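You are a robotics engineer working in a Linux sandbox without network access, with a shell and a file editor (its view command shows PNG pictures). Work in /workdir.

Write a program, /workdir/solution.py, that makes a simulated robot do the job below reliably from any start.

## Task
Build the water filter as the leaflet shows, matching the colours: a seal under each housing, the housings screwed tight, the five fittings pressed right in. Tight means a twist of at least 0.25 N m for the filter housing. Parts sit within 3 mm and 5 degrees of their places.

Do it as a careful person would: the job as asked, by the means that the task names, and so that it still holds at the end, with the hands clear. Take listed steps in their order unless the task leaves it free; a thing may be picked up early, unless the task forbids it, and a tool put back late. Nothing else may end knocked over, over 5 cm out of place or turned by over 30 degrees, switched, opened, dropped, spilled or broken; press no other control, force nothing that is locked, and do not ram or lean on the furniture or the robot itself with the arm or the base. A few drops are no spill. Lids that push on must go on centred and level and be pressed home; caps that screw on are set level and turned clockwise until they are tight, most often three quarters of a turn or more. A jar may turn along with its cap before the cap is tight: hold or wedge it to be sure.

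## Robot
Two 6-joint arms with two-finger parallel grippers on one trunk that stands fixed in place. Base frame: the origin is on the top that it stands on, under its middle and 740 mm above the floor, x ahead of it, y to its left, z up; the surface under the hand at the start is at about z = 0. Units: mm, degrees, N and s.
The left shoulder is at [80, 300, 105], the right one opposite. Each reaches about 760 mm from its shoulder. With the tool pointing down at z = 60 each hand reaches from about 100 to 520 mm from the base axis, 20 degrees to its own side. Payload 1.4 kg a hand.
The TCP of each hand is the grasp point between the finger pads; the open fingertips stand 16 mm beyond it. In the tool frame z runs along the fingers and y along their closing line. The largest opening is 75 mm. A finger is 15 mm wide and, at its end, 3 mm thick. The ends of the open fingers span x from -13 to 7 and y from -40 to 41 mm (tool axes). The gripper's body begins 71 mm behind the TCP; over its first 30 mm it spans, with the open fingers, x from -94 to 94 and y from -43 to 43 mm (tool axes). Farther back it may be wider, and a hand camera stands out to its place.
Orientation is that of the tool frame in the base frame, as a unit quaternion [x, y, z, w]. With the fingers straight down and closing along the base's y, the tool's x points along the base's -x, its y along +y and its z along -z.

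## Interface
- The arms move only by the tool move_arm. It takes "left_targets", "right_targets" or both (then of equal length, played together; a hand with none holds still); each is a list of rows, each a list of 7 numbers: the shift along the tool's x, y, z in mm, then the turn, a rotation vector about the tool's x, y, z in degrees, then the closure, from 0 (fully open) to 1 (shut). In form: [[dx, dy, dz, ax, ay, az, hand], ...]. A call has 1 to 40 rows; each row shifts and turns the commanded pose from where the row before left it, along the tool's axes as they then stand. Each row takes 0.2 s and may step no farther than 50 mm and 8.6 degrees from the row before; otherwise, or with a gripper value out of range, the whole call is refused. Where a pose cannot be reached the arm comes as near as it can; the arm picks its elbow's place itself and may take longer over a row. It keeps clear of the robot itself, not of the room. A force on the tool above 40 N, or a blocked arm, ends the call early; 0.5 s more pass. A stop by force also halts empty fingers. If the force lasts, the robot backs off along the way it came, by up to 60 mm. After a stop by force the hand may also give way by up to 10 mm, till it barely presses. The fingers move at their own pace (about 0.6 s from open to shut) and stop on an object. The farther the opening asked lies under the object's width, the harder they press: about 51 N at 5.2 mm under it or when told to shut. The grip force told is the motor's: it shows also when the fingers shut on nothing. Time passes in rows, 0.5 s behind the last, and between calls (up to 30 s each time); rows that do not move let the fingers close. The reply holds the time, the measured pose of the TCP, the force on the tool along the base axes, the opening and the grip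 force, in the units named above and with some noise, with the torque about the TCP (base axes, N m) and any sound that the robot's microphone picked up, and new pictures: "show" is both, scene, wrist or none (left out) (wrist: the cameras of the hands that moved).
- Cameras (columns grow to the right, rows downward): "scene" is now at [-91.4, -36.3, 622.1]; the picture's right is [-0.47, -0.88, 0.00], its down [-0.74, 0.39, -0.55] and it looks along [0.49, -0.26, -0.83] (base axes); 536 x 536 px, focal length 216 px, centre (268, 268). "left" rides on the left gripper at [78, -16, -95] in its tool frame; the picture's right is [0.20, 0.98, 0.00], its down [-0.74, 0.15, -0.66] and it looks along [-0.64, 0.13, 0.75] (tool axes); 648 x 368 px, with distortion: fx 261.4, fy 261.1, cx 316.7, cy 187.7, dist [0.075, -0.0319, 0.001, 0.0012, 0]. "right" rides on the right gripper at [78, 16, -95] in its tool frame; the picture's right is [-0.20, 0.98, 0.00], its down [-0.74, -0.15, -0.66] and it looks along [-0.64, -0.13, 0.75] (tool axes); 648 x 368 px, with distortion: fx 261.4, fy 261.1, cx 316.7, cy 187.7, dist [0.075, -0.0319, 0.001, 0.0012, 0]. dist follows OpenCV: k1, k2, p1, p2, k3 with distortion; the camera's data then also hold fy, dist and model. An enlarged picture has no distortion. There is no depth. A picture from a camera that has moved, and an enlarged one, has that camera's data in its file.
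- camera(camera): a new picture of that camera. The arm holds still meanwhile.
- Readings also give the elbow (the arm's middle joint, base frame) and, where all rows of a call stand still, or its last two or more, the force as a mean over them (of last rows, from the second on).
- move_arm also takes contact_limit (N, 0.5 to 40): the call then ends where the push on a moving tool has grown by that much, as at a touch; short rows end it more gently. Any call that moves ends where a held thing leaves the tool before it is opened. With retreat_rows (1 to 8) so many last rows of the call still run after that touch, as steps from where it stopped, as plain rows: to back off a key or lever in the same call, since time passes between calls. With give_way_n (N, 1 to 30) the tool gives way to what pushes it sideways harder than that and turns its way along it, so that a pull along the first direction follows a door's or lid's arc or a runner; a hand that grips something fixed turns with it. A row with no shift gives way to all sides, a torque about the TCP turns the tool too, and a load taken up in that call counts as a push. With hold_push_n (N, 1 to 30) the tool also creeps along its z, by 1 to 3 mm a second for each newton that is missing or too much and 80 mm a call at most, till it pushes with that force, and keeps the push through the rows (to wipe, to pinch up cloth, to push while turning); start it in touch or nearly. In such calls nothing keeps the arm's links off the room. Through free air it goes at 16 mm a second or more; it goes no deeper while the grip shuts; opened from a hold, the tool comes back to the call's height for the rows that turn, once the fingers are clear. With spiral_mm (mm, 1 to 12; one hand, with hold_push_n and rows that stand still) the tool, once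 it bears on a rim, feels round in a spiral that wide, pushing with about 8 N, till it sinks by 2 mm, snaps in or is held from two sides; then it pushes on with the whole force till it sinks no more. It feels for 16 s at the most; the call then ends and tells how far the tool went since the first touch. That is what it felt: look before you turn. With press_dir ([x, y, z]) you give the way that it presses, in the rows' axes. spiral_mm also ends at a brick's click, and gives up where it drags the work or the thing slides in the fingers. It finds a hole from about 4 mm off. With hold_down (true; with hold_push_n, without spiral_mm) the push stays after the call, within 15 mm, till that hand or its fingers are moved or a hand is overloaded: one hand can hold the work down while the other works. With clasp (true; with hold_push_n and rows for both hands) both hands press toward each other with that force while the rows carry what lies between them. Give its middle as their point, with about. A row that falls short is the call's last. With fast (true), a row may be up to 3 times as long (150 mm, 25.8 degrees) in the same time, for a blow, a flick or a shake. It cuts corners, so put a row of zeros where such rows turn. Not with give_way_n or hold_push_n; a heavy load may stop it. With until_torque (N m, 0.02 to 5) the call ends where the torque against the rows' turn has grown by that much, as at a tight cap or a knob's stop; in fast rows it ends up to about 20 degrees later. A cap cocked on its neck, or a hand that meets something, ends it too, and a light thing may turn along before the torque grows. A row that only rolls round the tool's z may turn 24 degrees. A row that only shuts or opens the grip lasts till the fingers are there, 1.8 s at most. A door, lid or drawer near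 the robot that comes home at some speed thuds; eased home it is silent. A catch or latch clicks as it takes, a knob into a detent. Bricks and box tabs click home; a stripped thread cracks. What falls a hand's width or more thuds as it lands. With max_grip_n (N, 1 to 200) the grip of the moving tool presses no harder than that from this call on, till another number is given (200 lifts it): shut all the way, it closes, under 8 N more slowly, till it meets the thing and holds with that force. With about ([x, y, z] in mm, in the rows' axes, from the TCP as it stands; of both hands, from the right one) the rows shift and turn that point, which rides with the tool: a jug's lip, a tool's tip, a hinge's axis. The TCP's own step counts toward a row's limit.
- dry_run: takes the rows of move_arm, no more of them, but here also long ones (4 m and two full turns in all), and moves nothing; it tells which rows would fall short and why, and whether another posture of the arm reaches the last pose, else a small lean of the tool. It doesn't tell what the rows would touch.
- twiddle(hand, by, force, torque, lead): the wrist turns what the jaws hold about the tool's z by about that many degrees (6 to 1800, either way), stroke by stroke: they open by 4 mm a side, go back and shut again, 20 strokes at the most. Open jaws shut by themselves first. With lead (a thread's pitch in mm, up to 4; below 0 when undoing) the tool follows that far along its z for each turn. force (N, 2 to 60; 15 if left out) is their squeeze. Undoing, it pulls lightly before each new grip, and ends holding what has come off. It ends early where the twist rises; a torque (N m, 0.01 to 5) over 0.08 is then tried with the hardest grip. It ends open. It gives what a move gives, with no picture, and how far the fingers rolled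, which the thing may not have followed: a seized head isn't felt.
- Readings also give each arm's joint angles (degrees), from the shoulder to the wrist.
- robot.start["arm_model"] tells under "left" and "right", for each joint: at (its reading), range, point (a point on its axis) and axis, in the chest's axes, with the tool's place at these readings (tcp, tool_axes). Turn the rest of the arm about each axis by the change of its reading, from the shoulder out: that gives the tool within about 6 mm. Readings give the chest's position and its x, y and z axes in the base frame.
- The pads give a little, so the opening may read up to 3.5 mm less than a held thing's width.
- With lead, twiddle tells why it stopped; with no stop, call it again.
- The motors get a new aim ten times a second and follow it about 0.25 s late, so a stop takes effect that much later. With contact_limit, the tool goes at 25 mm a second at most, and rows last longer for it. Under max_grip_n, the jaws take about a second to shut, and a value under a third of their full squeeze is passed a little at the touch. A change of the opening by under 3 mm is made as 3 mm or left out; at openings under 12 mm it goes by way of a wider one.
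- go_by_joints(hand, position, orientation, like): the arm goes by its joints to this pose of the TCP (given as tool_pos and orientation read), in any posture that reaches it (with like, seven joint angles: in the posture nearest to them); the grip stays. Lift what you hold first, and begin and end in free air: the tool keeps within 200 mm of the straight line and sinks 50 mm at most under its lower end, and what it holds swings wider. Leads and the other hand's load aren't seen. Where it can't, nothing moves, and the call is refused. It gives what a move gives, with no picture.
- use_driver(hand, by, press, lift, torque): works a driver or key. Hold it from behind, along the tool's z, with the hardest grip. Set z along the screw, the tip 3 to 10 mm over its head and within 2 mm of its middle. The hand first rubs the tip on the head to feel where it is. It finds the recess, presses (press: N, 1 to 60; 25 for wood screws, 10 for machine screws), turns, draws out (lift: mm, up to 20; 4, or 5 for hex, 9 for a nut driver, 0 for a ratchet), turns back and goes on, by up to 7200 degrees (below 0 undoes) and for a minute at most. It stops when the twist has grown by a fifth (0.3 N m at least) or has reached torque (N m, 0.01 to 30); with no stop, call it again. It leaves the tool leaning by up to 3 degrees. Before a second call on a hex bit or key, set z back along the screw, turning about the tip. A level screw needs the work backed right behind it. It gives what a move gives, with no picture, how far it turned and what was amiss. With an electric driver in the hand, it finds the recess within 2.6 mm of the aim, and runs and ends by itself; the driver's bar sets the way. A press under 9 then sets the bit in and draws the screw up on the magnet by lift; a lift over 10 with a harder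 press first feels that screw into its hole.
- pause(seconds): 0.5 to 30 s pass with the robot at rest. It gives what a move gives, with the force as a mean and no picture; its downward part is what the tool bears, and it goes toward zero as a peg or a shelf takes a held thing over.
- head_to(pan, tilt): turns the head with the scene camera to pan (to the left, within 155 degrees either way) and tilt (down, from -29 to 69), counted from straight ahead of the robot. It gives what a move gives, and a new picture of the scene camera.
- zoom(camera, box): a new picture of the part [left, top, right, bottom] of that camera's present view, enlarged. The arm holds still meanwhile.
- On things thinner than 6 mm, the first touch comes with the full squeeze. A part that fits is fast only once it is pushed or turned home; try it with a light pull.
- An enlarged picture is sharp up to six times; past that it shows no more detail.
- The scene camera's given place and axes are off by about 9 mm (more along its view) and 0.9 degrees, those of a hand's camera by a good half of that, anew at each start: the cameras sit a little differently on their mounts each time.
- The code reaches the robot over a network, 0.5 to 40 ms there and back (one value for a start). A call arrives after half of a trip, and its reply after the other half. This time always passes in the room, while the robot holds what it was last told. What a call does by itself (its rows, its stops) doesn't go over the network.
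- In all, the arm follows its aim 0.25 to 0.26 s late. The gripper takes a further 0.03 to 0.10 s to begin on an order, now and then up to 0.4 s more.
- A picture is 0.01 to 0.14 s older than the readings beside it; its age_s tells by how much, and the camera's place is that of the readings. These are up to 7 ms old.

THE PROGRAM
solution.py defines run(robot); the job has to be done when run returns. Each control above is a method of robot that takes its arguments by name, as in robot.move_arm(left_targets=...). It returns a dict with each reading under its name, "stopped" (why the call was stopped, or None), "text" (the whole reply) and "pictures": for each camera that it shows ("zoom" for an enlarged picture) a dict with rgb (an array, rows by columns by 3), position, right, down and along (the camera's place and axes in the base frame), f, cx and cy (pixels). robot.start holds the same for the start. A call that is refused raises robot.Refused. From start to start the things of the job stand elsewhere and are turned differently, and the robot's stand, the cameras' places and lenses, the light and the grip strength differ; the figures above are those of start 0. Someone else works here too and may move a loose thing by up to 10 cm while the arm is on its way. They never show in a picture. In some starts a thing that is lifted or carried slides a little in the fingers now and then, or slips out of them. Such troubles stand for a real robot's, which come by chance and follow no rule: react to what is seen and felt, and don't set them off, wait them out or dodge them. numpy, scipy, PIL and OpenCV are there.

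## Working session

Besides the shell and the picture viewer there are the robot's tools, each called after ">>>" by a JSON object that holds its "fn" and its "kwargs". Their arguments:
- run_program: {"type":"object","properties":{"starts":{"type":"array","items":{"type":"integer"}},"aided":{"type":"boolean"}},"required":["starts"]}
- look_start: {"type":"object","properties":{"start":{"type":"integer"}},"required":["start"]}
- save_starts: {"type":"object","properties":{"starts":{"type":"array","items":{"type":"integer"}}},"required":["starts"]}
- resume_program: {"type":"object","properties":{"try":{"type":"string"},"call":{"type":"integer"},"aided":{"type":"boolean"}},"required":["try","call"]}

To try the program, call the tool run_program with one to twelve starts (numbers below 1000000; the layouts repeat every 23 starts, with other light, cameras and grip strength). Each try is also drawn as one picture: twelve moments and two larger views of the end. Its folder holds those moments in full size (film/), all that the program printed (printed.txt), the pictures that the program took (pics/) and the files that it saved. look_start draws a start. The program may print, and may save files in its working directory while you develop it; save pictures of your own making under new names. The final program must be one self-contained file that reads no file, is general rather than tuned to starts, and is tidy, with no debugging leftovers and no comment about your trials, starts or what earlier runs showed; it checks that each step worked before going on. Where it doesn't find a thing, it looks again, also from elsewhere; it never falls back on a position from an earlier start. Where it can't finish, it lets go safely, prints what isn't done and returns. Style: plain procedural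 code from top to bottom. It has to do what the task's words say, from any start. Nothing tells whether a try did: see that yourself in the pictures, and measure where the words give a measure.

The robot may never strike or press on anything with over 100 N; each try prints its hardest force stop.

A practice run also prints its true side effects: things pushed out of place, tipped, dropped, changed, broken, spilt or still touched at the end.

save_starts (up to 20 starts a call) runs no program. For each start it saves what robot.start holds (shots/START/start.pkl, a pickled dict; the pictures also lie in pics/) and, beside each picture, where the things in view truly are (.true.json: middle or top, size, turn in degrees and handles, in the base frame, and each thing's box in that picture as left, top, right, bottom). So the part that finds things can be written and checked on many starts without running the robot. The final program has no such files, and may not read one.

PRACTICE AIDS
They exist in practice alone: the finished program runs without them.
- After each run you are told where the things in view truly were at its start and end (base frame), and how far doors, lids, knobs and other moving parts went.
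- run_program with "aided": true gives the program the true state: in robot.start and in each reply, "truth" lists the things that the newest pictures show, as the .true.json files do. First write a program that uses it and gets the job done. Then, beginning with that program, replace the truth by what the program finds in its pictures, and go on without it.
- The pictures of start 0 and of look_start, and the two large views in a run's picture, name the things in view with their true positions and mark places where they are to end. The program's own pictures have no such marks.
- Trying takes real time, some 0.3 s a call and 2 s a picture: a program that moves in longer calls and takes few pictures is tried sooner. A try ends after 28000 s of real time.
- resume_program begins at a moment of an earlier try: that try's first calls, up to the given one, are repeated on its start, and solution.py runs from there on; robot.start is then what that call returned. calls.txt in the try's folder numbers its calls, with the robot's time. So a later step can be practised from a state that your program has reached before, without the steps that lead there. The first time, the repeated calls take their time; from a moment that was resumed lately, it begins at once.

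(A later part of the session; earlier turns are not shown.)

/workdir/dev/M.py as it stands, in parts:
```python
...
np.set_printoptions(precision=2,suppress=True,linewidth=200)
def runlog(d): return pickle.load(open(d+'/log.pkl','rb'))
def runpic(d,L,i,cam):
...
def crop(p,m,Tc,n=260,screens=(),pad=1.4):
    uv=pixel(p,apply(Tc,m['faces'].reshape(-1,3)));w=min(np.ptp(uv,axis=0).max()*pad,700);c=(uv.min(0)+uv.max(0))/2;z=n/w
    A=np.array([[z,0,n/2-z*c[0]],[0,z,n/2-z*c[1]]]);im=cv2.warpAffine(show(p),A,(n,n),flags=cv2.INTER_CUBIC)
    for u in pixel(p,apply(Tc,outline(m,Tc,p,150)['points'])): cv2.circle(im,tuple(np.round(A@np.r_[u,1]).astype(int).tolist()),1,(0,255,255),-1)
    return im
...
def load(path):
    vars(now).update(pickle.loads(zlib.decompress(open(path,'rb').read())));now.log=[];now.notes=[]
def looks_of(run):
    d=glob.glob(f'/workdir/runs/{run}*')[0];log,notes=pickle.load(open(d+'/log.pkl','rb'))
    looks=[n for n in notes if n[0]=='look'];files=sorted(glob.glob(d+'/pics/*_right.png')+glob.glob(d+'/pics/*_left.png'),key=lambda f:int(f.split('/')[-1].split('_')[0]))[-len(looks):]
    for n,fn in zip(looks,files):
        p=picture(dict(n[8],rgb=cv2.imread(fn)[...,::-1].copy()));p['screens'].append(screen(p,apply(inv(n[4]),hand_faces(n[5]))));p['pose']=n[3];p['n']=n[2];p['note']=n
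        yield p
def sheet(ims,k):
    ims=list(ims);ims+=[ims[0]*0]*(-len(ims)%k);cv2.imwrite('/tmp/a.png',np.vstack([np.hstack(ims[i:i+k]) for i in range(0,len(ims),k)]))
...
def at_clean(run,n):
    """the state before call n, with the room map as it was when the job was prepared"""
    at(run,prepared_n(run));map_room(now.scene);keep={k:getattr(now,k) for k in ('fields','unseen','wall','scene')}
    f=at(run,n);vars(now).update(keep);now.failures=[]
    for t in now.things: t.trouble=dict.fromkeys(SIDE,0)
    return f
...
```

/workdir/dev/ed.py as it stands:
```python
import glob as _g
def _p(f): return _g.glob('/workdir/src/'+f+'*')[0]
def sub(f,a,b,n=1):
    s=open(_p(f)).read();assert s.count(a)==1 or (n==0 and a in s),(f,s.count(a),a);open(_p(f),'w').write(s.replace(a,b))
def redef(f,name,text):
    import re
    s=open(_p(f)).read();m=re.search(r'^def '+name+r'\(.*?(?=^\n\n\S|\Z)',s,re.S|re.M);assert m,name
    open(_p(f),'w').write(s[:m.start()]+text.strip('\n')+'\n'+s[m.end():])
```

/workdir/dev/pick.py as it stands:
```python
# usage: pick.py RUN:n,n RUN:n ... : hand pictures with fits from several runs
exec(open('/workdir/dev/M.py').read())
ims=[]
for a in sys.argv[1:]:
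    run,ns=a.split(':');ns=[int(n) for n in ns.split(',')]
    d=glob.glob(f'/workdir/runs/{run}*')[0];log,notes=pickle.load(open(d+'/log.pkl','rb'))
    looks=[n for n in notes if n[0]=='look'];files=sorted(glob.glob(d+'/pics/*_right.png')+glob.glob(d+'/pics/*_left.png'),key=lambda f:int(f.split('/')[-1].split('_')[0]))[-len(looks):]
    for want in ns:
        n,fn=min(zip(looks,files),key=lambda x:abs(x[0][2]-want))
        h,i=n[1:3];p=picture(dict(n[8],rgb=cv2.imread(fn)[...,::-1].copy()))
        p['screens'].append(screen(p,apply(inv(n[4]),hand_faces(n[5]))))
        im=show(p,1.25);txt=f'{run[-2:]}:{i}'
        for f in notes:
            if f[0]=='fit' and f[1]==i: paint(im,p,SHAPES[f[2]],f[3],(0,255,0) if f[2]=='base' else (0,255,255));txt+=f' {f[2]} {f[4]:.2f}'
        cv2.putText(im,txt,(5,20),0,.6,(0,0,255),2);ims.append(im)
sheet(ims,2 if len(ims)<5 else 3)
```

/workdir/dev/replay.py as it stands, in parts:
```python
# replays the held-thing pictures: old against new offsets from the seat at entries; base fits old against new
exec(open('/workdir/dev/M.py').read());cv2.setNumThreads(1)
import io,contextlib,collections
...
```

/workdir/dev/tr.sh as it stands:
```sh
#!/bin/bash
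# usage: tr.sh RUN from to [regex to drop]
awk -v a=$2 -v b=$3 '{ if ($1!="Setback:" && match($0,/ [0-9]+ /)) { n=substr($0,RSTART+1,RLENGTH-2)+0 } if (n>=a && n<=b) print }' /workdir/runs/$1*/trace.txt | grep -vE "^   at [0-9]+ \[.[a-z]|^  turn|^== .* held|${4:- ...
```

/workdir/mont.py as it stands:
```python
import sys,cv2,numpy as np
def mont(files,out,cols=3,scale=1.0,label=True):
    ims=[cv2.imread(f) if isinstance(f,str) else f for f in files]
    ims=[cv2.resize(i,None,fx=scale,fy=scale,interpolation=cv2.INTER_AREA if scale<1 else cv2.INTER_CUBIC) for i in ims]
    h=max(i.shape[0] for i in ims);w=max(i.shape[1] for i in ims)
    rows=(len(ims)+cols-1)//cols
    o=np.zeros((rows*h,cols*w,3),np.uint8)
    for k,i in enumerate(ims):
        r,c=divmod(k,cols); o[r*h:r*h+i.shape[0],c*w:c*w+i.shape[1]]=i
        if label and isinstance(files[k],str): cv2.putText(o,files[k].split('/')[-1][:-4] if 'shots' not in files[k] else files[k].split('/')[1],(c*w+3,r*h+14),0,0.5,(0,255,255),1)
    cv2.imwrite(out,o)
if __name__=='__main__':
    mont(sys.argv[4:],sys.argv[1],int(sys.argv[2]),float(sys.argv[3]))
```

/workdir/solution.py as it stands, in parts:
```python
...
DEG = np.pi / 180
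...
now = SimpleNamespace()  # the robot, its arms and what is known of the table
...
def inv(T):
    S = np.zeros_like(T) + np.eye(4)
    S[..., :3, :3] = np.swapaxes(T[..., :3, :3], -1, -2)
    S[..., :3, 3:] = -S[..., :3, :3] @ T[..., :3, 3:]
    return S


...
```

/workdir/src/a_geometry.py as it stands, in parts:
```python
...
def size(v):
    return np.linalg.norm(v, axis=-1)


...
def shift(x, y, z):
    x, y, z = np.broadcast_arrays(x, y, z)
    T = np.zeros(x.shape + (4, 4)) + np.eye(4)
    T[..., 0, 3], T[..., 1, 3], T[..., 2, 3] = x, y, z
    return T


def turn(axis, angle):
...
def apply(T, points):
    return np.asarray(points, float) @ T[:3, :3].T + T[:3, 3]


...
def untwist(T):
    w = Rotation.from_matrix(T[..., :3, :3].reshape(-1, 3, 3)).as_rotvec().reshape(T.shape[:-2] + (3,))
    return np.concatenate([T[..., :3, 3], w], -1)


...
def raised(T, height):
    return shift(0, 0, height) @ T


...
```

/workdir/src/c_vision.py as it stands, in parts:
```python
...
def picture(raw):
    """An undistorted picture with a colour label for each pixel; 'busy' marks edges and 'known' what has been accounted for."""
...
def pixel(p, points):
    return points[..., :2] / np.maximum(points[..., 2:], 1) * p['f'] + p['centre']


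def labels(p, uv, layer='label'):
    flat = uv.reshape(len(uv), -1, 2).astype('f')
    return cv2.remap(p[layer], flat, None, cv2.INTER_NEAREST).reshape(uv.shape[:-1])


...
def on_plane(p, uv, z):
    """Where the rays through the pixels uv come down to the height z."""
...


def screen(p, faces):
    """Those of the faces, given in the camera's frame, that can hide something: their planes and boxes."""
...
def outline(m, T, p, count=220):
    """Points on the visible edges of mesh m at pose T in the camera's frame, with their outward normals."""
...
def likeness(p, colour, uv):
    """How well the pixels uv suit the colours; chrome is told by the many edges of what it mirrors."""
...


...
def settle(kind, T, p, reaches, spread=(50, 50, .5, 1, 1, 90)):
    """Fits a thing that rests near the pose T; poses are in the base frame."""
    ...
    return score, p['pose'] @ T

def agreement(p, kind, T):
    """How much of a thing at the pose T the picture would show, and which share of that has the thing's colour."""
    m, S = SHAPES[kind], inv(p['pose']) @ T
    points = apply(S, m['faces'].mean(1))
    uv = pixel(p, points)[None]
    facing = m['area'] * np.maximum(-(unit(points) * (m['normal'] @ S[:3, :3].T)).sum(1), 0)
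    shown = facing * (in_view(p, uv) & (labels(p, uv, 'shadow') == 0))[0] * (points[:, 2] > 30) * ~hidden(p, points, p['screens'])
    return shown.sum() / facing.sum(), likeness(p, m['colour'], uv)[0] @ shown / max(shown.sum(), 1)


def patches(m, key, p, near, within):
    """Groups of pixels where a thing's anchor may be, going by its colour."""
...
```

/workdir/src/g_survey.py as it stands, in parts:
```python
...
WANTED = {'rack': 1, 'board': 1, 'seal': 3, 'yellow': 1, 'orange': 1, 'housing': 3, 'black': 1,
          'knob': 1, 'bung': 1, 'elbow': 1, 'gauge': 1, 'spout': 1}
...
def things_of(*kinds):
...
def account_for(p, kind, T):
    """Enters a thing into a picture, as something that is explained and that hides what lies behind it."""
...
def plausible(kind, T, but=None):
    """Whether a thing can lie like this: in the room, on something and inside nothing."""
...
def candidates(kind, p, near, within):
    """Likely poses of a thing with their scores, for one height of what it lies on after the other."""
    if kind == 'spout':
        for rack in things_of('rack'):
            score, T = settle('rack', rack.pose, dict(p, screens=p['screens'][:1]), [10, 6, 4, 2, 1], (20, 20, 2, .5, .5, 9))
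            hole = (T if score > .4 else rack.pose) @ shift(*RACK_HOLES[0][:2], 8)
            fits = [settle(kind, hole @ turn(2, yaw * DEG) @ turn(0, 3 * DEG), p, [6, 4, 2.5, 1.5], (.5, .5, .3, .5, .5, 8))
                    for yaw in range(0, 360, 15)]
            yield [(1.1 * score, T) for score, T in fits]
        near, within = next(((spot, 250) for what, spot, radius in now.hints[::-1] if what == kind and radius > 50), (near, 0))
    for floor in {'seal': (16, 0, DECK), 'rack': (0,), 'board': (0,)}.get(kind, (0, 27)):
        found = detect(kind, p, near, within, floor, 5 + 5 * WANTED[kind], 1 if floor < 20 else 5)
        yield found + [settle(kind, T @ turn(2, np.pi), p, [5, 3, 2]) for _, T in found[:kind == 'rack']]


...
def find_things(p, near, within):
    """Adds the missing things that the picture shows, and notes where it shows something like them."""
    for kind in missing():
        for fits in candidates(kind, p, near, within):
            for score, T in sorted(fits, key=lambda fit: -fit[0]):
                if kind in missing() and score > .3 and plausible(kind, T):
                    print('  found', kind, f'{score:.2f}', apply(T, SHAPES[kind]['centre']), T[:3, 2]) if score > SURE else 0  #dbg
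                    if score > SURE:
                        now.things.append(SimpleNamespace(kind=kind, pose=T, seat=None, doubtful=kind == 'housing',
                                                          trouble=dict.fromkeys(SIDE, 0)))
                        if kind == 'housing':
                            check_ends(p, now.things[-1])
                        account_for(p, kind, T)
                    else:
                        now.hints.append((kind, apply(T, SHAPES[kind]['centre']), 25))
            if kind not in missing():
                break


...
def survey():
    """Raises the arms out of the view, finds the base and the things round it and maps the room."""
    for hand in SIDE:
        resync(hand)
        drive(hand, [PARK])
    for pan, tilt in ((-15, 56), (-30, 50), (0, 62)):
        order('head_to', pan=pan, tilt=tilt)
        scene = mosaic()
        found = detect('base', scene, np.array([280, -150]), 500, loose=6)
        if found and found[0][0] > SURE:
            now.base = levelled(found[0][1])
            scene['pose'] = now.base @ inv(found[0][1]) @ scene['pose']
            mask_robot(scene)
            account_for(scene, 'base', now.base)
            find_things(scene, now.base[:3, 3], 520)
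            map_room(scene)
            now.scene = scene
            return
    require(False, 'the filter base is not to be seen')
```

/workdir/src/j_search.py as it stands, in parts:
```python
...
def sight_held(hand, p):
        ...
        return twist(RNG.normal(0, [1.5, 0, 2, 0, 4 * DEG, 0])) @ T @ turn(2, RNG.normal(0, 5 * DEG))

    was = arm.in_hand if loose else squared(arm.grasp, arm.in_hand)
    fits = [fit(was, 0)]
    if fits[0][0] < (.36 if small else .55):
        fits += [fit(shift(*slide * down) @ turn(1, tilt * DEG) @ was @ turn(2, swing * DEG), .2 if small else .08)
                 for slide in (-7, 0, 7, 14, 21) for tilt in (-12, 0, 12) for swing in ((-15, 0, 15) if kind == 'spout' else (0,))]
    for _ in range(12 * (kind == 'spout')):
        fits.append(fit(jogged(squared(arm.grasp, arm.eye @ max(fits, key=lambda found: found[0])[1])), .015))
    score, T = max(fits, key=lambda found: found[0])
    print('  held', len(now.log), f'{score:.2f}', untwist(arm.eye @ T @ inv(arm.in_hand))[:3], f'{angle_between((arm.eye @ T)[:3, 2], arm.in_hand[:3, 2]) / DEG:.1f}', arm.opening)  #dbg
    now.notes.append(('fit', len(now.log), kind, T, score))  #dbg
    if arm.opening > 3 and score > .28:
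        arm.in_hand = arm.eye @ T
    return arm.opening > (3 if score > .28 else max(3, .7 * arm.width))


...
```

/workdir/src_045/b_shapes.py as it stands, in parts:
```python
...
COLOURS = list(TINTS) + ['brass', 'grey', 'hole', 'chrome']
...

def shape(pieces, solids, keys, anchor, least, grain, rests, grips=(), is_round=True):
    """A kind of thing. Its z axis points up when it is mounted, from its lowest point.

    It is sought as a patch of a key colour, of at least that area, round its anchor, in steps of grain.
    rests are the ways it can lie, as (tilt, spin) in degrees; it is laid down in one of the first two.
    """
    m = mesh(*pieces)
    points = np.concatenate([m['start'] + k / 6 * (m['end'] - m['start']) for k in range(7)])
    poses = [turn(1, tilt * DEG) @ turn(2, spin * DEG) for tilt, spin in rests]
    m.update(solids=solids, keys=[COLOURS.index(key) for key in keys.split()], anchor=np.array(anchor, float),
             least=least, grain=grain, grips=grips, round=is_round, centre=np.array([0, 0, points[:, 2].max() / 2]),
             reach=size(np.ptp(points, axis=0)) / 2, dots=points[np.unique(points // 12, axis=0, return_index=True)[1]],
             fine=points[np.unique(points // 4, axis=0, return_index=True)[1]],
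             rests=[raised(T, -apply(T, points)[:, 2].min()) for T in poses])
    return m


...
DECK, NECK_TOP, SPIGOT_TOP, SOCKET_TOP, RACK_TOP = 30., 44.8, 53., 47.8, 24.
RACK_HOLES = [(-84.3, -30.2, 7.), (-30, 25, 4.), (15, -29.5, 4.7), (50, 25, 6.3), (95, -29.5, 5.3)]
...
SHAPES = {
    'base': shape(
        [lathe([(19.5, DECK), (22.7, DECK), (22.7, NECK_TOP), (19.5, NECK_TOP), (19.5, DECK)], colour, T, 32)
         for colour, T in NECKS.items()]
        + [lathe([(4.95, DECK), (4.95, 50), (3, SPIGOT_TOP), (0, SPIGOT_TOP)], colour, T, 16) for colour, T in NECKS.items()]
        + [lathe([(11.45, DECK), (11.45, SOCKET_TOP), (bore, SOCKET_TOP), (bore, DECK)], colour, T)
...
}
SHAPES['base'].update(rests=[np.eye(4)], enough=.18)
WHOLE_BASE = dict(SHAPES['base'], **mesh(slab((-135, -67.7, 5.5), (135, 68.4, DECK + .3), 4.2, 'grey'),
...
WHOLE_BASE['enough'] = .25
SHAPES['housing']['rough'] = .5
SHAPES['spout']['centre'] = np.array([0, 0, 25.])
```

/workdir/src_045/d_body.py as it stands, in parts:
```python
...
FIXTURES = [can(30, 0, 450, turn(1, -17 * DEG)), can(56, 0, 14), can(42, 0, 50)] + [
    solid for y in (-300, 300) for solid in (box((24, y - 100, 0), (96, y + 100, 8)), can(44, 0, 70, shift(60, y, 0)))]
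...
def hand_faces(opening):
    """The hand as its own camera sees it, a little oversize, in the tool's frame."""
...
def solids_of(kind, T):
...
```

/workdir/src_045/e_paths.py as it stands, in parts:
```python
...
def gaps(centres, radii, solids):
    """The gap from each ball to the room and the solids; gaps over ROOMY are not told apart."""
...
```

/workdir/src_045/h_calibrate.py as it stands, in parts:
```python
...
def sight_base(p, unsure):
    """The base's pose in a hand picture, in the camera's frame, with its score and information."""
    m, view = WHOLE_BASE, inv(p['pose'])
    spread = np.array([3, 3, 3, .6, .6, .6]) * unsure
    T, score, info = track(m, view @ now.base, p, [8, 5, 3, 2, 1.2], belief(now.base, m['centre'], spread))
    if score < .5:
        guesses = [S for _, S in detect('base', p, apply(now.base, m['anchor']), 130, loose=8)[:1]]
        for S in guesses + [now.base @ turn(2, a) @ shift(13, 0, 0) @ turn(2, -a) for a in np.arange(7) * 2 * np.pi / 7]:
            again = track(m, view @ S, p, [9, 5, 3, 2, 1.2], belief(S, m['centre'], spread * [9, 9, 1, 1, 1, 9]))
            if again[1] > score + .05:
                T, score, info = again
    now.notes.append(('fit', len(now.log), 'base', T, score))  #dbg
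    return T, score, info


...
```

```bash
cd /workdir && python - <<'E'
exec(open('/workdir/dev/ed.py').read())
redef('c','detect','''
def coarse_fits(m, p, uv, rest):
    """For each way that a thing in this rest may be turned: where among the pixels uv its anchor suits best, and how well."""
    view, spots = inv(p['pose']), on_plane(p, uv, apply(rest, m['anchor'])[2])
    steps = 1 if m['round'] and abs(rest[2, 2]) > .99 else int(np.clip(m['reach'] * 3 / m['grain'], 18, 72))
    middle, fits = spots.mean(0), []
    moves = ((spots - middle) @ view[:3, :3].T)[:, None]
    for yaw in np.arange(steps) * 2 * np.pi / steps:
        T = turn(2, yaw) @ rest
        T = shift(*middle - apply(T, m['anchor'])) @ T
        c = outline(m, view @ T, p, 70)
        if c['rim'].sum() > 10:
            at = (apply(view @ T, c['points']) + moves).astype('f')
            edge, depth = pixel(p, at), c['normal'] * m['grain'] * .7 * p['f'] / at[0, 0, 2]
            inside, outside = (likeness(p, c['colour'], edge + k * depth) for k in (-1, 1))
            fit = np.maximum(inside * (1 - .7 * outside * c['rim']), .4 * labels(p, edge - depth, 'known')).mean(1)
            fits.append((fit.max(), shift(*spots[fit.argmax()] - middle) @ T))
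    return best_first(fits)


def detect(kind, p, near, within, rests, tries=8, play=(.5, .5)):
    """Likely poses of a thing in a picture, with their scores, the best first; play is that of its height and its tilt."""
    m, found, tried = SHAPES[kind], [], []
    guesses = [(fit + .12 * (rank == 0), T) for key in m['keys'] for uv in patches(m, key, p, near, within) for rest in rests
               for rank, (fit, T) in enumerate(coarse_fits(m, p, uv, rest)) if fit > .25]
    for _, T in best_first(guesses):
        close = [S for S in tried if size(apply(S, m['centre']) - apply(T, m['centre'])) < m['reach'] * .6]
        if len(tried) < tries and len(close) < 3 + len(rests) and all(size(untwist(inv(S) @ T)[3:]) > 25 * DEG for S in close):
            tried.append(T)
            found.append(settle(kind, T, p, m['grain'] * np.array([2.2, 1.5, 1, .6, .3]), (50, 50, *play, play[1], 90)))
    return best_first(found)
''')
sub('c','''def agreement(''','''def best_first(fits):
    return sorted(fits, key=lambda fit: -fit[0])


def agreement(''')
sub('b',"rests=[raised(T, -apply(T, points)[:, 2].min()) for T in poses])","rests=np.array([raised(T, -apply(T, points)[:, 2].min()) for T in poses]))")
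sub('b',"rests=[np.eye(4)], enough=.18","rests=np.eye(4)[None], enough=.18")
sub('g',"detect('base', scene, np.array([280, -150]), 500, loose=6)","detect('base', scene, np.array([280, -150]), 500, SHAPES['base']['rests'], play=(6, 6))")
sub('h',"detect('base', p, apply(now.base, m['anchor']), 130, loose=8)","detect('base', p, apply(now.base, m['anchor']), 130, m['rests'], play=(8, 8))")
sub('g',"for score, T in sorted(fits, key=lambda fit: -fit[0]):","for score, T in best_first(fits):")
sub('g',"""    for floor in {'seal': (16, 0, DECK), 'rack': (0,), 'board': (0,)}.get(kind, (0, 27)):
        found = detect(kind, p, near, within, floor, 5 + 5 * WANTED[kind], 1 if floor < 20 else 5)
        yield found + [settle(kind, T @ turn(2, np.pi), p, [5, 3, 2]) for _, T in found[:kind == 'rack']]
""","""    rests, tries = SHAPES[kind]['rests'], 7 + 5 * WANTED[kind]
    for floor in {'seal': (16, 0, DECK), 'rack': (0,), 'board': (0,)}.get(kind, (0, 27)):
        found = detect(kind, p, near, within, raised(rests, floor), tries, (1, 1) if floor < 20 else (5, 5))
        yield found + [settle(kind, T @ turn(2, np.pi), p, [5, 3, 2]) for _, T in found[:kind == 'rack']]
""")
sub('j',"max(fits, key=lambda found: found[0])","best_first(fits)[0]",0)
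E
cat > dev/reseen.py <<'E'
# re-runs the candidates for a kind on recorded pictures: reseen.py RUN:kind:n,n ...
exec(open('/workdir/dev/M.py').read());cv2.setNumThreads(1)
ims=[]
for a in sys.argv[1:]:
    run,kind,ns=a.split(':');ns=[int(n) for n in ns.split(',')]
    d=glob.glob(f'/workdir/runs/{run}*')[0];log,notes=pickle.load(open(d+'/log.pkl','rb'))
    looks=[n for n in notes if n[0]=='look'];files=sorted(glob.glob(d+'/pics/*_right.png')+glob.glob(d+'/pics/*_left.png'),key=lambda f:int(f.split('/')[-1].split('_')[0]))[-len(looks):]
    for want in ns:
        n,fn=min(zip(looks,files),key=lambda x:abs(x[0][2]-want));at_clean(run,n[2])
        p=picture(dict(n[8],rgb=cv2.imread(fn)[...,::-1].copy()));p['pose']=n[3];faces=apply(inv(n[4]),hand_faces(n[5]));p['screens'].append(screen(p,faces))
        for uv in pixel(p, faces[faces[..., 2].min(1) > 5]): cv2.fillConvexPoly(p['known'], np.round(uv).astype(np.int32), 1)
        p['known'] &= p['label'] == COLOURS.index('black')
        now.things=[t for t in now.things if t.pose is not None and (t.kind!=kind or t.seat)]
        for t in now.things: account_for(p,t.kind,t.pose)
        account_for(p,'base',now.base);now.hints=[(kind,n[3][:3,3]*[1,1,0],110)];t0=time.time();txt='';allf=[]
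        for fits in candidates(kind,p,n[3][:3,3],420):
            fits=[f for f in best_first(fits) if plausible(kind,f[1])];allf+=fits
            txt+=' | '+' '.join('%.2f'%s+str(apply(T,SHAPES[kind]['centre']).round().astype(int))+'%.2f'%T[2,2] for s,T in fits[:2])
        print(run[-2:],n[2],'%.1fs'%(time.time()-t0),txt.replace('  ',' '))
        if allf:
            s,T=best_first(allf)[0];im=crop(p,SHAPES[kind],inv(p['pose'])@T,240,pad=2);cv2.putText(im,f'{run[-2:]}:{n[2]} {s:.2f}',(5,20),0,.6,(0,0,255),2);ims.append(im)
if ims: sheet(ims,min(len(ims),7))
E
python dev/reseen.py 045_start41:knob:832,834,863,865,888,890,909,911,947,949,961,46,49
```

```text
41 832 0.7s  | 0.27[ 240 -444  13]0.00 0.24[ 236 -450  15]-0.00 | 
41 834 0.6s  | 0.30[ 232 -451  12]0.50 0.30[ 243 -445  12]0.50 | 
41 863 0.7s  | 0.31[ 236 -440  12]0.50 0.27[ 235 -444  12]0.50 | 
41 865 0.6s  | 0.28[ 241 -439  12]0.50 0.27[ 229 -450  13]0.00 | 
41 888 0.6s  | 0.26[ 236 -445  12]0.50 0.25[ 235 -442  12]0.50 | 
41 890 0.6s  | 0.31[ 233 -447  12]0.50 0.31[ 237 -442  13]0.00 | 
41 909 0.6s  | 0.26[ 234 -443  12]0.50 0.24[ 239 -448  13]-0.01 | 
41 911 0.7s  | 0.38[ 234 -452  15]-0.01 0.37[ 234 -446  12]0.50 | 
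41 947 0.7s  | 0.28[ 237 -441  15]-0.00 0.26[ 239 -441  13]0.00 | 
41 949 0.7s  | 0.38[ 231 -452  12]0.50 0.36[ 233 -452  12]0.50 | 
41 961 0.6s  | 0.62[ 240 -418  19]-1.00 0.33[ 246 -420  13]-0.00 | 
41 46 0.0s  | | 
41 49 0.6s  | 0.47[ 235 -454  13]0.00 0.44[ 234 -450  15]-0.00 | 
```

View /tmp/a.png

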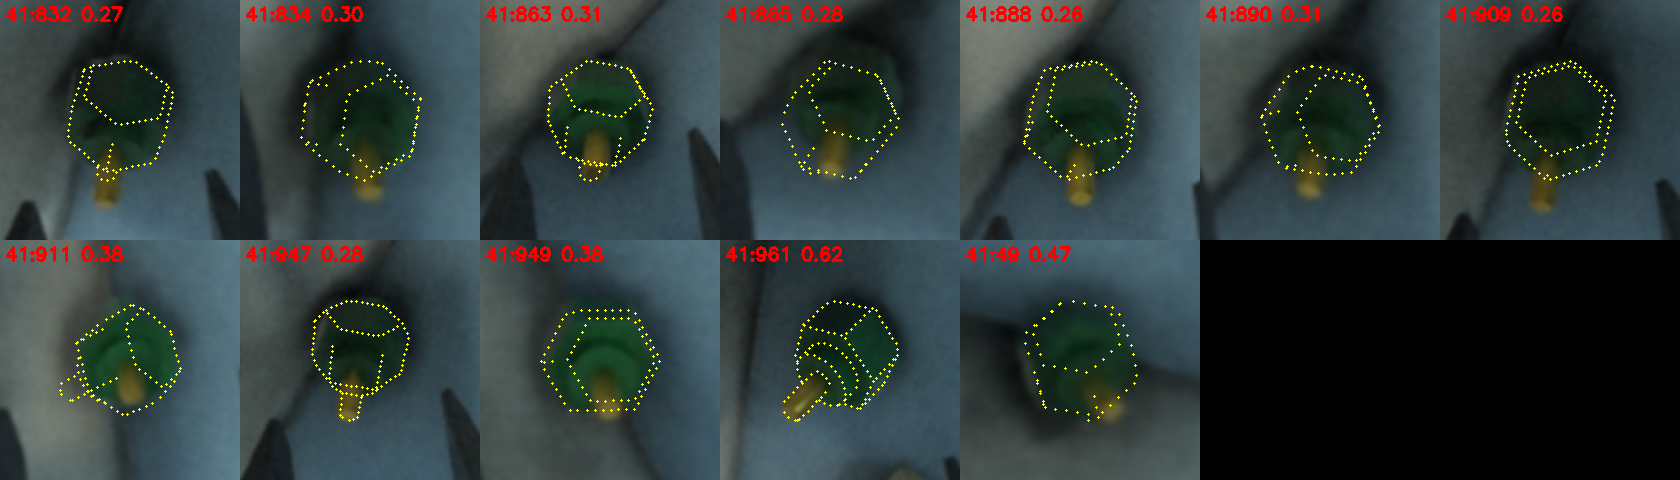

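```bash
cd /workdir && ls runs/045_start41 | grep -v state_; sed -e "s/fits=\[f for f in best_first(fits) if plausible(kind,f\[1\])\]/fits=[f for f in best_first(fits) if f[1][2,2]<-.9];print([plausible(kind,f[1]) for f in fits],now.wall)/" dev/reseen.py > /tmp/r2.py; python /tmp/r2.py 045_start41:knob:832,834,863,888,911,949,49; cp /tmp/a.png /tmp/b.png;  python dev/pick.py 045_start41:832,949; python -c "
import cv2,numpy as np
a=cv2.imread('/tmp/a.png');b=cv2.imread('/tmp/b.png');b=cv2.resize(b,(a.shape[1],b.shape[0]*a.shape[1]//b.shape[1]));cv2.imwrite('/tmp/a.png',np.vstack([a,b]))"
```

```text
calls.txt
film
film.png
log.pkl
pics
printed.txt
solution.py
trace.txt
[True] -464.0
[np.False_] -464.0
41 832 0.5s  | 0.19[ 235 -446  19]-1.00 | 0.12[ 200 -423  45]-1.00
[True] -464.0
[np.False_] -464.0
41 834 0.5s  | 0.20[ 232 -445  19]-1.00 | 0.19[ 216 -427  45]-1.00
[True] -464.0
[np.False_] -464.0
41 863 0.6s  | 0.24[ 234 -443  19]-1.00 | 0.16[ 224 -440  47]-1.00
[True] -464.0
[np.False_] -464.0
41 888 0.6s  | 0.15[ 233 -445  19]-1.00 | 0.13[ 218 -441  46]-1.00
[True] -464.0
[np.False_] -464.0
41 911 0.5s  | 0.30[ 231 -448  19]-1.00 | 0.17[ 219 -433  46]-1.00
[] -464.0
[np.False_] -464.0
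41 949 0.5s  | | 0.20[ 218 -430  46]-1.00
[] -464.0
[np.False_] -464.0
41 49 0.5s  | | 0.15[ 220 -422  47]-1.00
```

View /tmp/a.png

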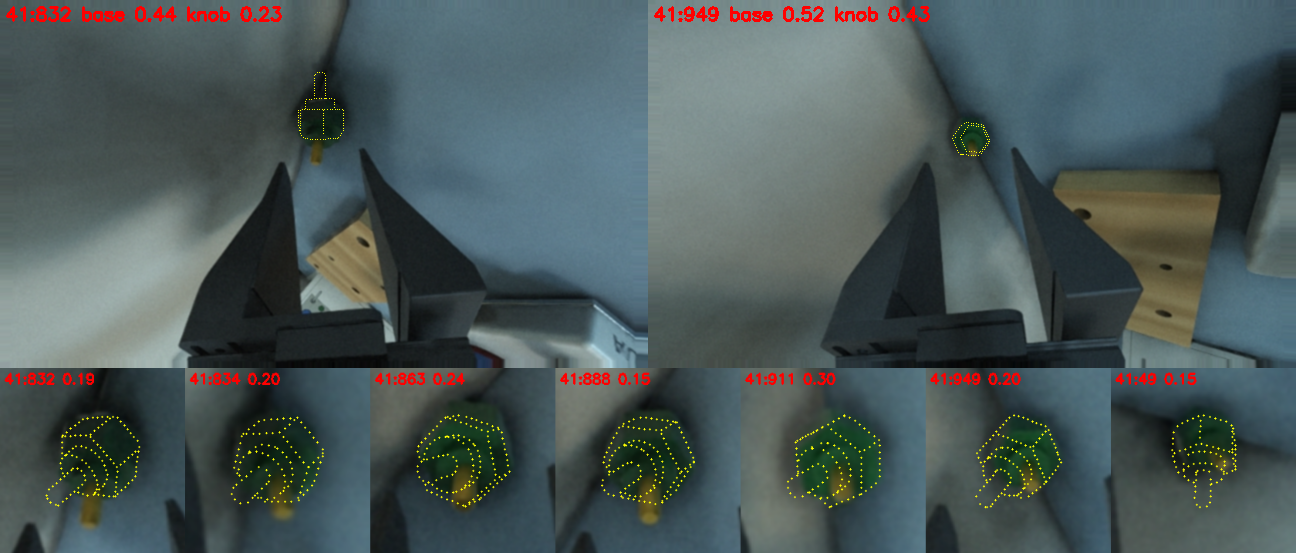

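```bash
cd /workdir && dev/tr.sh 045_start41 953 1142 "held|off|travel|drift" | grep -v "^ search" | head -70; python dev/pick.py 045_start41:961,965,977,1022,1040,1052
```

```text
 grip 953 29.5 28.6693561039657 [-1. 0.2 -1.6] [-2.5 4. 4.7]
 LAY 955 28.7 [ 258.2 -429. 2.5] [-0.4 0.7 0.5]
 seen 961 knob 0.67 0.86 [ 240.2 -417.9 19.4] [-9.7 -3.1 7.4] [ 0. -0. -1.]
PLAN 962 knob 127.9 left [ 240.2 -417.9 19.4] relay odd [ 1. -0. 0.3] [21.4 0.3 31.8] [ 0 0 -40]
 seen 966 knob 0.85 0.94 [ 242.7 -414.9 20.8] [2.5 3. 1.3] [-0. 0. -1.]
 at 969 [-2.1 0.2 -0.1] [-1.6 6.3 -0.7]
 grip 970 0.0 0.0 [-2.6 0.1 0.3] [-0.2 -2.1 0.8]
Setback: the fingers missed the knob
PLAN 974 knob 128.8 left [ 242.7 -414.9 20.8] relay odd [ 0.9 -0.3 0.4] [-3.5 4.7 35. ] [ 0 0 -40]
 seen 978 knob 1.02 0.99 [ 242.6 -414.8 20.4] [-0.2 0.1 -0.3] [-0. 0. -1.]
PLAN 979 knob 129.5 left [ 242.6 -414.8 20.4] relay odd [ 0.9 -0.1 0.4] [-7.3 2. 35.8] [ 0 0 -40]
 seen 984 knob 0.98 0.99 [ 243.1 -414.5 20.6] [0.5 0.3 0.2] [-0. 0. -1.]
PLAN 985 knob 130.4 left [ 243.1 -414.5 20.6] relay odd [ 0.9 -0.1 0.4] [ 3. 1.3 32.9] [ 0 0 -40]
 seen 990 knob 0.97 0.99 [ 242.4 -413.9 20.7] [-0.7 0.7 0.1] [-0. 0. -1.]
PLAN 991 knob 130.9 left [ 242.4 -413.9 20.7] relay odd [1. 0. 0.3] [16.5 -1. 32.3] [ 0 0 -40]
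 seen 996 knob 0.89 0.98 [ 242.7 -414.7 21.2] [ 0.3 -0.8 0.5] [-0. 0. -1.]
 at 999 [ 0.6 -0.4 -0. ] [-2. 7.8 0.6]
 grip 1000 0.0 0.0 [-0.1 0.6 0.6] [-1. 6.3 -0.2]
Setback: the fingers missed the knob
PLAN 1004 knob 135.1 left [ 242.7 -414.7 21.2] relay odd [ 0.9 -0.1 0.4] [-6.2 1.4 35. ] [ 0 0 -40]
 seen 1008 knob 0.98 0.98 [ 242. -413.9 20.4] [-0.7 0.8 -0.8] [-0. 0. -1.]
PLAN 1009 knob 134.6 left [ 242. -413.9 20.4] relay odd [ 0.9 -0.2 0.4] [ 2.9 1.1 33.2] [ 0 0 -40]
 seen 1013 knob 0.99 1.00 [ 242.5 -414.4 20.7] [ 0.5 -0.6 0.3] [-0. 0. -1.]
 at 1016 [-1.8 0.1 -0.9] [-1.7 6.1 -0.2]
 grip 1017 0.0 0.0 [-1.3 0.3 0.1] [-1.6 7. 0. ]
STOP 1019 [ 1.4 -4.4 -0.4] [-81.2 55.6 -33.6 4. 21.2 -2.4] [ -2.3 -16.3 26.9 -11.4 1.7 -1.2]
Setback: the left arm was stopped in row 2 (left hand): the arm was blocked
PLAN 1022 knob 138.6 left [ 242.5 -414.4 20.7] relay odd [ 0.9 -0. 0.4] [-3.5 1.3 34.2] [ 0 0 -40]
 seen 1026 knob 0.97 0.99 [ 243.1 -414.2 20.6] [ 0.6 0.2 -0. ] [-0. 0.1 -1. ]
PLAN 1027 knob 140.4 left [ 243.1 -414.2 20.6] relay odd [1. 0. 0.1] [37.8 -0.4 25. ] [ 0 0 -40]
 seen 1032 knob 0.92 0.97 [ 245.4 -413.2 21.1] [2.3 1.1 0.5] [-0. 0.1 -1. ]
PLAN 1033 knob 140.5 left [ 245.4 -413.2 21.1] relay odd [ 1. -0.1 0.3] [11.2 0.3 34.3] [ 0 0 -40]
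 seen 1037 knob 0.86 0.96 [ 242.8 -414.3 20.2] [-2.6 -1.1 -1. ] [-0. 0.1 -1. ]
PLAN 1038 knob 137.2 left [ 242.8 -414.3 20.2] relay odd [ 0.9 -0.4 0.3] [ 7.9 4.7 30.2] [ 0 0 -40]
 seen 1040 knob 1.00 0.97 [ 242.5 -414.9 21. ] [-0.2 -0.6 0.8] [-0. 0.1 -1. ]
 at 1044 [-7. 0. 0.] [ 0. -3.6 2.8]
 grip 1045 0.0 0.0 [-6.9 -0.7 0.1] [-0.9 0.5 1.3]
Setback: the fingers missed the knob
PLAN 1049 knob 142.9 left [ 242.5 -414.9 21. ] relay odd [ 0.9 -0. 0.3] [ 5.3 -0.6 34. ] [ 0 0 -40]
 seen 1052 knob 0.88 0.95 [ 242.8 -414.1 20.5] [ 0.3 0.8 -0.5] [-0. 0. -1.]
PLAN 1053 knob 141.9 left [ 242.8 -414.1 20.5] relay odd [1. 0. 0.1] [38.6 -1.4 23.7] [ 0 0 -40]
 seen 1058 knob 0.99 0.98 [ 241.2 -414.6 21.5] [-1.5 -0.5 1. ] [-0. 0. -1.]
 at 1060 [-2.3 0. -0.7] [-2. 9.8 0.3]
 grip 1061 0.0 0.0 [-2.5 1.1 -0.2] [-0.8 1.9 1. ]
Setback: the fingers missed the knob
PLAN 1065 knob 147.0 left [ 241.2 -414.6 21.5] relay odd [ 0.9 -0.1 0.4] [ 1.9 3.2 32.3] [ 0 0 -40]
 seen 1068 knob 0.98 1.00 [ 242.3 -414.2 21. ] [ 1.1 0.4 -0.6] [-0. 0. -1.]
PLAN 1069 knob 142.0 left [ 242.3 -414.2 21. ] relay odd [ 0.8 -0.4 0.4] [-9.2 7.2 33.2] [ 0 0 -40]
 seen 1073 knob 0.94 0.98 [ 241.7 -416.7 20.4] [-0.7 -2.5 -0.6] [-0. 0. -1.]
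PLAN 1074 knob 148.2 left [ 241.7 -416.7 20.4] relay odd [1. 0. 0.1] [41.4 -1.6 23. ] [ 0 0 -40]
 seen 1079 knob 0.86 0.99 [ 240.7 -413.8 20.8] [-1. 2.8 0.4] [-0. 0. -1.]
 at 1082 [-0.8 -0.9 -0.6] [-1.4 6.2 0.7]
 grip 1083 0.0 0.0 [ 0. -0.1 -0.6] [-1.1 3.3 0.4]
Setback: the fingers missed the knob
PLAN 1087 knob 151.5 left [ 240.7 -413.8 20.8] relay odd [1. 0.1 0.1] [46.1 -1.4 13.8] [ 0 0 -40]
 seen 1091 knob 0.77 0.95 [ 239.8 -413.5 21.4] [-0.8 0.4 0.5] [-0. 0. -1.]
 at 1094 [-1.2 -1.6 -0.5] [-0.9 6.7 0.4]
 grip 1095 0.0 0.0 [-1.7 -1.7 -0.3] [-1.7 2.4 1. ]
Setback: the fingers missed the knob
PLAN 1099 knob 152.8 left [ 239.8 -413.5 21.4] relay odd [ 0.9 -0.2 0.3] [10.6 3. 30.3] [ 0 0 -40]
 seen 1103 knob 1.02 0.99 [ 242.3 -414. 20.9] [ 2.5 -0.5 -0.4] [-0. 0. -1.]
PLAN 1104 knob 150.9 left [ 242.3 -414. 20.9] relay odd [ 0.9 -0.2 0.4] [-3.4 3.5 34.8] [ 0 0 -40]
 seen 1108 knob 0.99 1.00 [ 242.3 -414.5 20.6] [-0. -0.5 -0.3] [-0. 0. -1.]
PLAN 1109 knob 154.0 left [ 242.3 -414.5 20.6] relay odd [ 0.9 -0.2 0.3] [12.8 0.1 30.2] [ 0 0 -40]
 seen 1113 knob 0.91 0.99 [ 243.2 -414.9 20.4] [ 0.9 -0.4 -0.2] [-0. 0. -1.]
PLAN 1114 knob 146.8 left [ 243.2 -414.9 20.4] relay odd [ 0.8 -0.4 0.4] [-8.6 7.3 32. ] [ 0 0 -40]
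 seen 1119 knob 0.93 0.99 [ 243. -415.7 20.5] [-0.2 -0.8 0.1] [-0. 0. -1.]
Setback: the knob cannot be reached
PLAN 1122 knob 153.7 left [ 243. -415.7 20.5] relay odd [ 0.9 -0. 0.4] [-0.9 -1.7 35.8] [ 0 0 -40]
 seen 1125 knob 0.87 0.96 [ 242.3 -414. 20.4] [-0.8 1.7 -0.1] [-0. 0. -1.]
```

View /tmp/a.png

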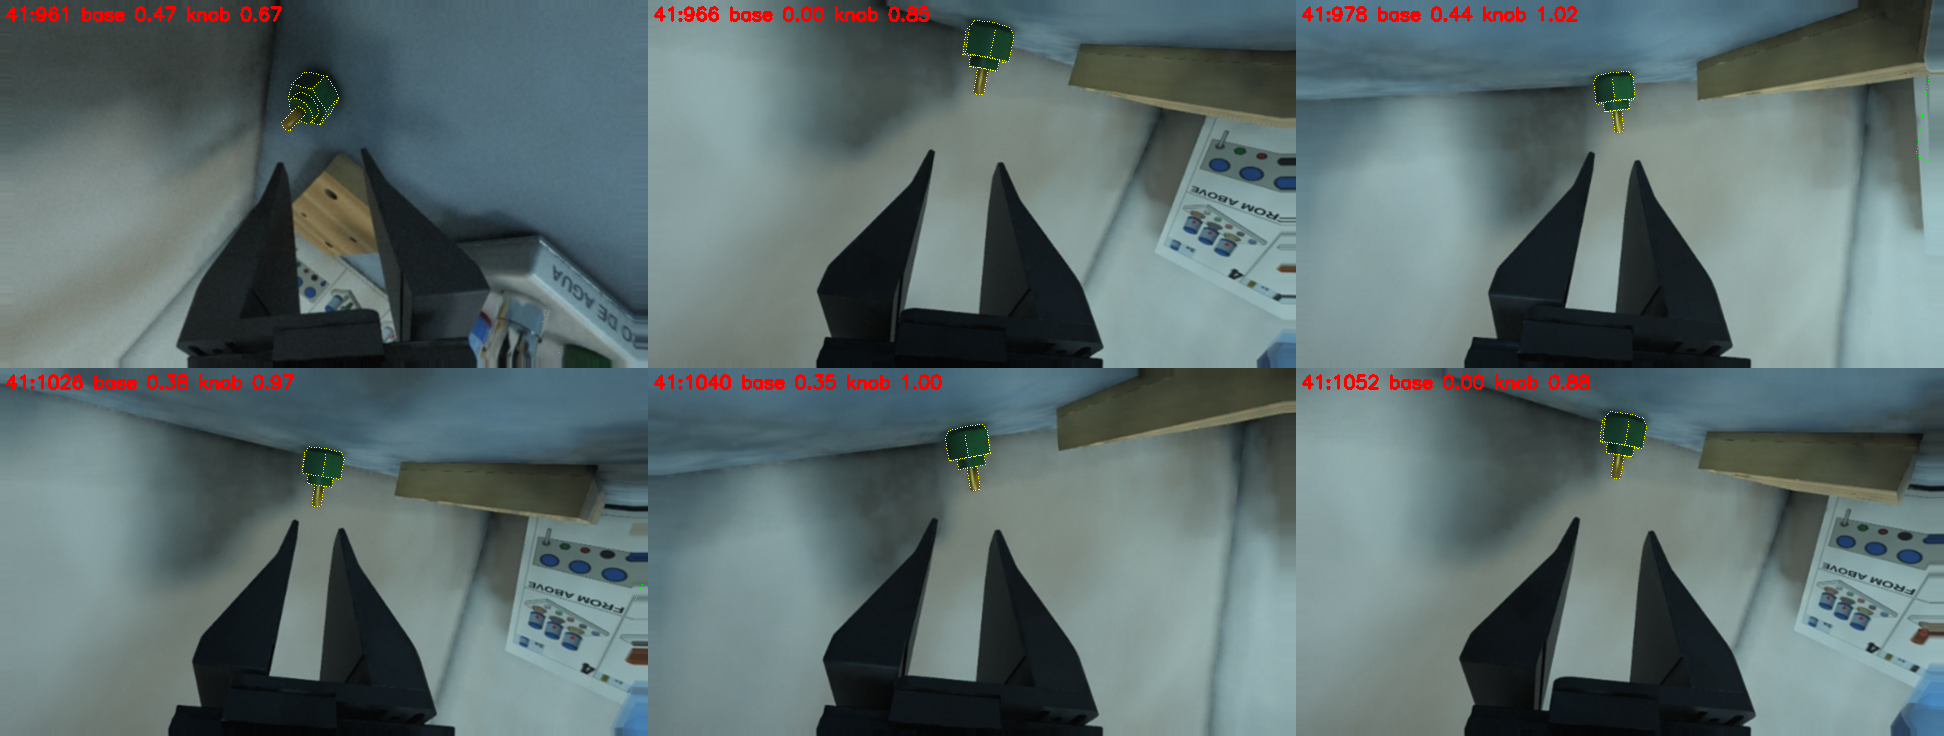

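```bash
cd /workdir && python - <<'E'
exec(open('/workdir/dev/ed.py').read())
sub('b',"""    poses = [turn(1, tilt * DEG) @ turn(2, spin * DEG) for tilt, spin in rests]
""","")
sub('b',"""             rests=np.array([raised(T, -apply(T, points)[:, 2].min()) for T in poses]))
    return m
""","""             corners=np.unique(m['start'].round(2), axis=0), angles=rests)
    leans = ([(tilt, 0) for tilt in range(20, 180, 23)] if is_round else
             [(tilt + more, spin + twisted) for tilt, spin in rests for more, twisted in ((-25, 0), (25, 0), (0, -45), (0, 45))])
    m.update(rests=lying(m, rests), leans=lying(m, leans))
    return m
""")
sub('b',"def shape(",'''def lying(m, angles):
    """The poses in which a shape touches the table, for pairs of tilt and spin in degrees."""
    tilt, spin = np.radians(angles).reshape(-1, 2).T
    poses = turn(1, tilt) @ turn(2, spin)
    return raised(poses, -(poses[:, 2, :3] @ m['corners'].T).min(1))


def shape(''')
sub('b',"it is laid down in one of the first two.","it is laid down in one of the first two.\n    Where it leans on something, it is sought in the poses of leans.")
sub('b',"SHAPES['housing']['rough'] = .5","SHAPES['housing']['rough'] = .5\nSHAPES['seal']['leans'] = SHAPES['seal']['leans'][:4]")
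redef('g','candidates','''
def propped(kind, T):
    """Whether a thing at this pose has something to lean on."""
    others = [thing for thing in now.things if thing.pose is not None and (thing.seat or thing.kind != kind)]
    solids = FIXTURES + solids_of('base', now.base) + [solid for it in others for solid in solids_of(it.kind, it.pose)]
    dots = apply(T, SHAPES[kind]['dots'])
    return gaps(dots, np.zeros(len(dots)), solids).min() < 10


def candidates(kind, p, near, within):
    """Likely poses of a thing with their scores: for one height of what it lies on after the other, and then leaning."""
    m, tries = SHAPES[kind], 7 + 5 * WANTED[kind]
    if kind == 'spout':
        for rack in things_of('rack'):
            score, T = settle('rack', rack.pose, dict(p, screens=p['screens'][:1]), [10, 6, 4, 2, 1], (20, 20, 2, .5, .5, 9))
            hole = (T if score > .4 else rack.pose) @ shift(*RACK_HOLES[0][:2], 8)
            fits = [settle(kind, hole @ turn(2, yaw * DEG) @ turn(0, 3 * DEG), p, [6, 4, 2.5, 1.5], (.5, .5, .3, .5, .5, 8))
                    for yaw in range(0, 360, 15)]
            yield [(1.1 * score, T) for score, T in fits]
        near, within = next(((spot, 250) for what, spot, radius in now.hints[::-1] if what == kind and radius > 50), (near, 0))
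    for floor in {'seal': (16, 0, DECK), 'rack': (0,), 'board': (0,)}.get(kind, (0, 27)):
        found = detect(kind, p, near, within, raised(m['rests'], floor), tries, (1, 1) if floor < 20 else (5, 5))
        yield found + [settle(kind, T @ turn(2, np.pi), p, [5, 3, 2]) for _, T in found[:kind == 'rack']]
    if m['grips'] and now.fields:
        for floor in (0, DECK):
            found = detect(kind, p, near, within, raised(m['leans'], floor), tries, (6, 15))
            yield [(score - .04, T) for score, T in found if propped(kind, T)]
''')
E
python dev/reseen.py 045_start41:knob:832,834,863,888,911,949,49 045_start37:seal:100,113; grep -c . runs/045_start37/trace.txt; dev/tr.sh 045_start37 60 140 | head -40
```

```text
41 832 2.3s  | 0.27[ 240 -444  13]0.00 0.24[ 236 -450  15]-0.00 | | 0.46[ 229 -439  23]-0.84 0.41[ 230 -439  23]-0.83 | 
41 834 1.7s  | 0.30[ 232 -451  12]0.50 0.30[ 242 -445  12]0.50 | | 0.44[ 230 -440  21]-0.83 0.41[ 229 -439  23]-0.85 | 
41 863 2.0s  | 0.31[ 236 -440  12]0.50 0.27[ 235 -444  12]0.50 | | 0.34[ 232 -438  21]-0.71 0.31[ 231 -440  15]0.78 | 
41 888 1.8s  | 0.26[ 236 -445  12]0.50 0.25[ 235 -442  12]0.50 | | 0.47[ 228 -438  26]-0.83 0.32[ 227 -447  14]0.83 | 
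41 911 1.8s  | 0.38[ 234 -452  15]-0.01 0.38[ 234 -446  12]0.50 | | 0.49[ 230 -438  25]-0.85 0.48[ 236 -455  6]0.37 | 
41 949 1.9s  | 0.37[ 231 -452  12]0.50 0.36[ 233 -452  12]0.50 | | 0.43[ 231 -441  22]-0.83 0.43[ 231 -441  22]-0.76 | 
41 49 1.7s  | 0.47[ 235 -454  13]0.00 0.44[ 234 -450  15]-0.00 | | 0.44[ 232 -441  23]-0.92 0.43[ 233 -452  14]-0.00 | 
37 100 2.7s  | | | 0.20[ 359 -198  34]1.00 | 0.72[ 372 -202  25]0.32 0.50[ 375 -203  24]0.62 | 0.40[ 368 -187  51]0.34 0.33[ 363 -192  55]0.39
37 113 6.5s  | 0.21[ 385 -201  18]1.00 | | 0.22[ 362 -199  32]1.00 0.19[ 391 -190  32]1.00 | 0.78[ 374 -198  24]0.29 0.67[ 375 -194  30]0.19 | 0.41[ 386 -170  56]0.15 0.25[ 369 -181  59]-0.01
242
 held 61 0.62 [0.2 0.5 0.8] 1.4 4.7
 off 61 base 0.70 [0.7 0.4 0.4] [-0.9 0.1 19.4] [-1.4 -0.1] [3.3 4.2 1.3]
 held 64 0.51 [ 0.5 -1.3 -0.6] 5.9 4.7
 off 64 base 0.72 [ 0.3 0.2 -0.7] [-0.6 -0.1 15. ] [5.3 1.7] [1.7 1.6 4.7]
 measured 67 0.81 base 0.87 [ 0.8 -1.4 1.7 0.2 0. 163.5]
== 67 mounted seal cpu 32 t 154
== 67 done seal cpu 32 t 154
PLAN 68 seal -0.0 right [444.1 -60. 18.6] [-0. 0. -1.] [ 0. -26. 18.] [ 0 0 -28]
 seen 70 seal 0.81 0.98 [442.4 -60.6 18.1] [-1.7 -0.6 -0.5] [-0. -0. 1.]
 at 73 [-0.1 -1.4 -0. ] [0.7 0.3 1. ]
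 grip 75 5.0 4.7 [-0.7 -3.8 0.6] [0.1 0.9 2.1]
 held 77 0.58 [ 0.6 1.1 -0.7] 1.6 5.0
SEAT 77 seal 0.0 15
 held 79 0.66 [-1.2 -0.2 -0.3] 0.5 5.0
 off 79 base 0.74 [ 0.1 0. -0.8] [ 1.4 0.2 33. ] [-0.2 -0.1] [1.7 1.8 0.7]
 held 81 0.67 [-0.8 0.1 -0.5] 0.2 5.0
 off 81 base 0.77 [-0. -0.1 -1. ] [ 1.3 0.3 23.5] [-0. -0.3] [-1. -0.9 -0.1]
 held 86 0.65 [-0.6 0.5 -0.3] 2.8 5.0
 off 86 base 0.77 [-0. 0.3 -1.1] [-0.1 0. 17.6] [ 2.1 -1.8] [0.1 0.8 3.9]
 measured 89 0.84 base 0.78 [-1.3 0.7 1.1 0. -0.2 10.1]
== 89 mounted seal cpu 35 t 195
== 89 done seal cpu 35 t 195
PLAN 90 seal -0.0 right [ 447.3 -234.1 18.5] [-0. 0. -1.] [ 0. -26. 18.] [ 0 0 -28]
 seen 92 seal 0.92 1.00 [ 444.9 -234.5 18. ] [-2.5 -0.4 -0.5] [-0. 0. 1.]
 at 94 [ 0.2 0.9 -1.2] [0.6 0.3 1.3]
 grip 96 5.0 4.7 [-0.4 -1.9 1.3] [-0.1 0. 7.2]
 held 98 0.63 [ 0.3 1. -0. ] 2.0 5.0
SEAT 98 seal 0.0 0
STOP 99 [ 0.1 -0.8 0.1] [11.2 8.6 16.4 64.5 -2.6 98.7] [-1.5 2.2 10.4 -2.2 -0.4 16.5]
Setback: the right arm was stopped in row 20 (right hand): the held thing left the tool
 held 100 0.07 [-0.5 -1. -0.2] 2.9 0.0
Setback: the seal has slipped out
 search 110 left ['seal'] [ 433.6 -167.8 8.6] 100 of 500
 search 113 left ['seal'] [326.9 100.2 8.2] 60 of 415
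 search 115 left ['seal'] [510.7 208.1 8. ] 52 of 365
 search 117 left ['seal'] [371.2 99.5 8.1] 74 of 494
 search 119 right ['seal'] [ 296.4 -244.3 8.4] 111 of 431
 drift 120 [ 2.1 -0.7 0.6 -0.4 -2.1 0. ]
 search 124 left ['seal'] [493.7 223.2 8. ] 48 of 337
 travel 125 11.2 [-0.6 0.2 3.1]
```

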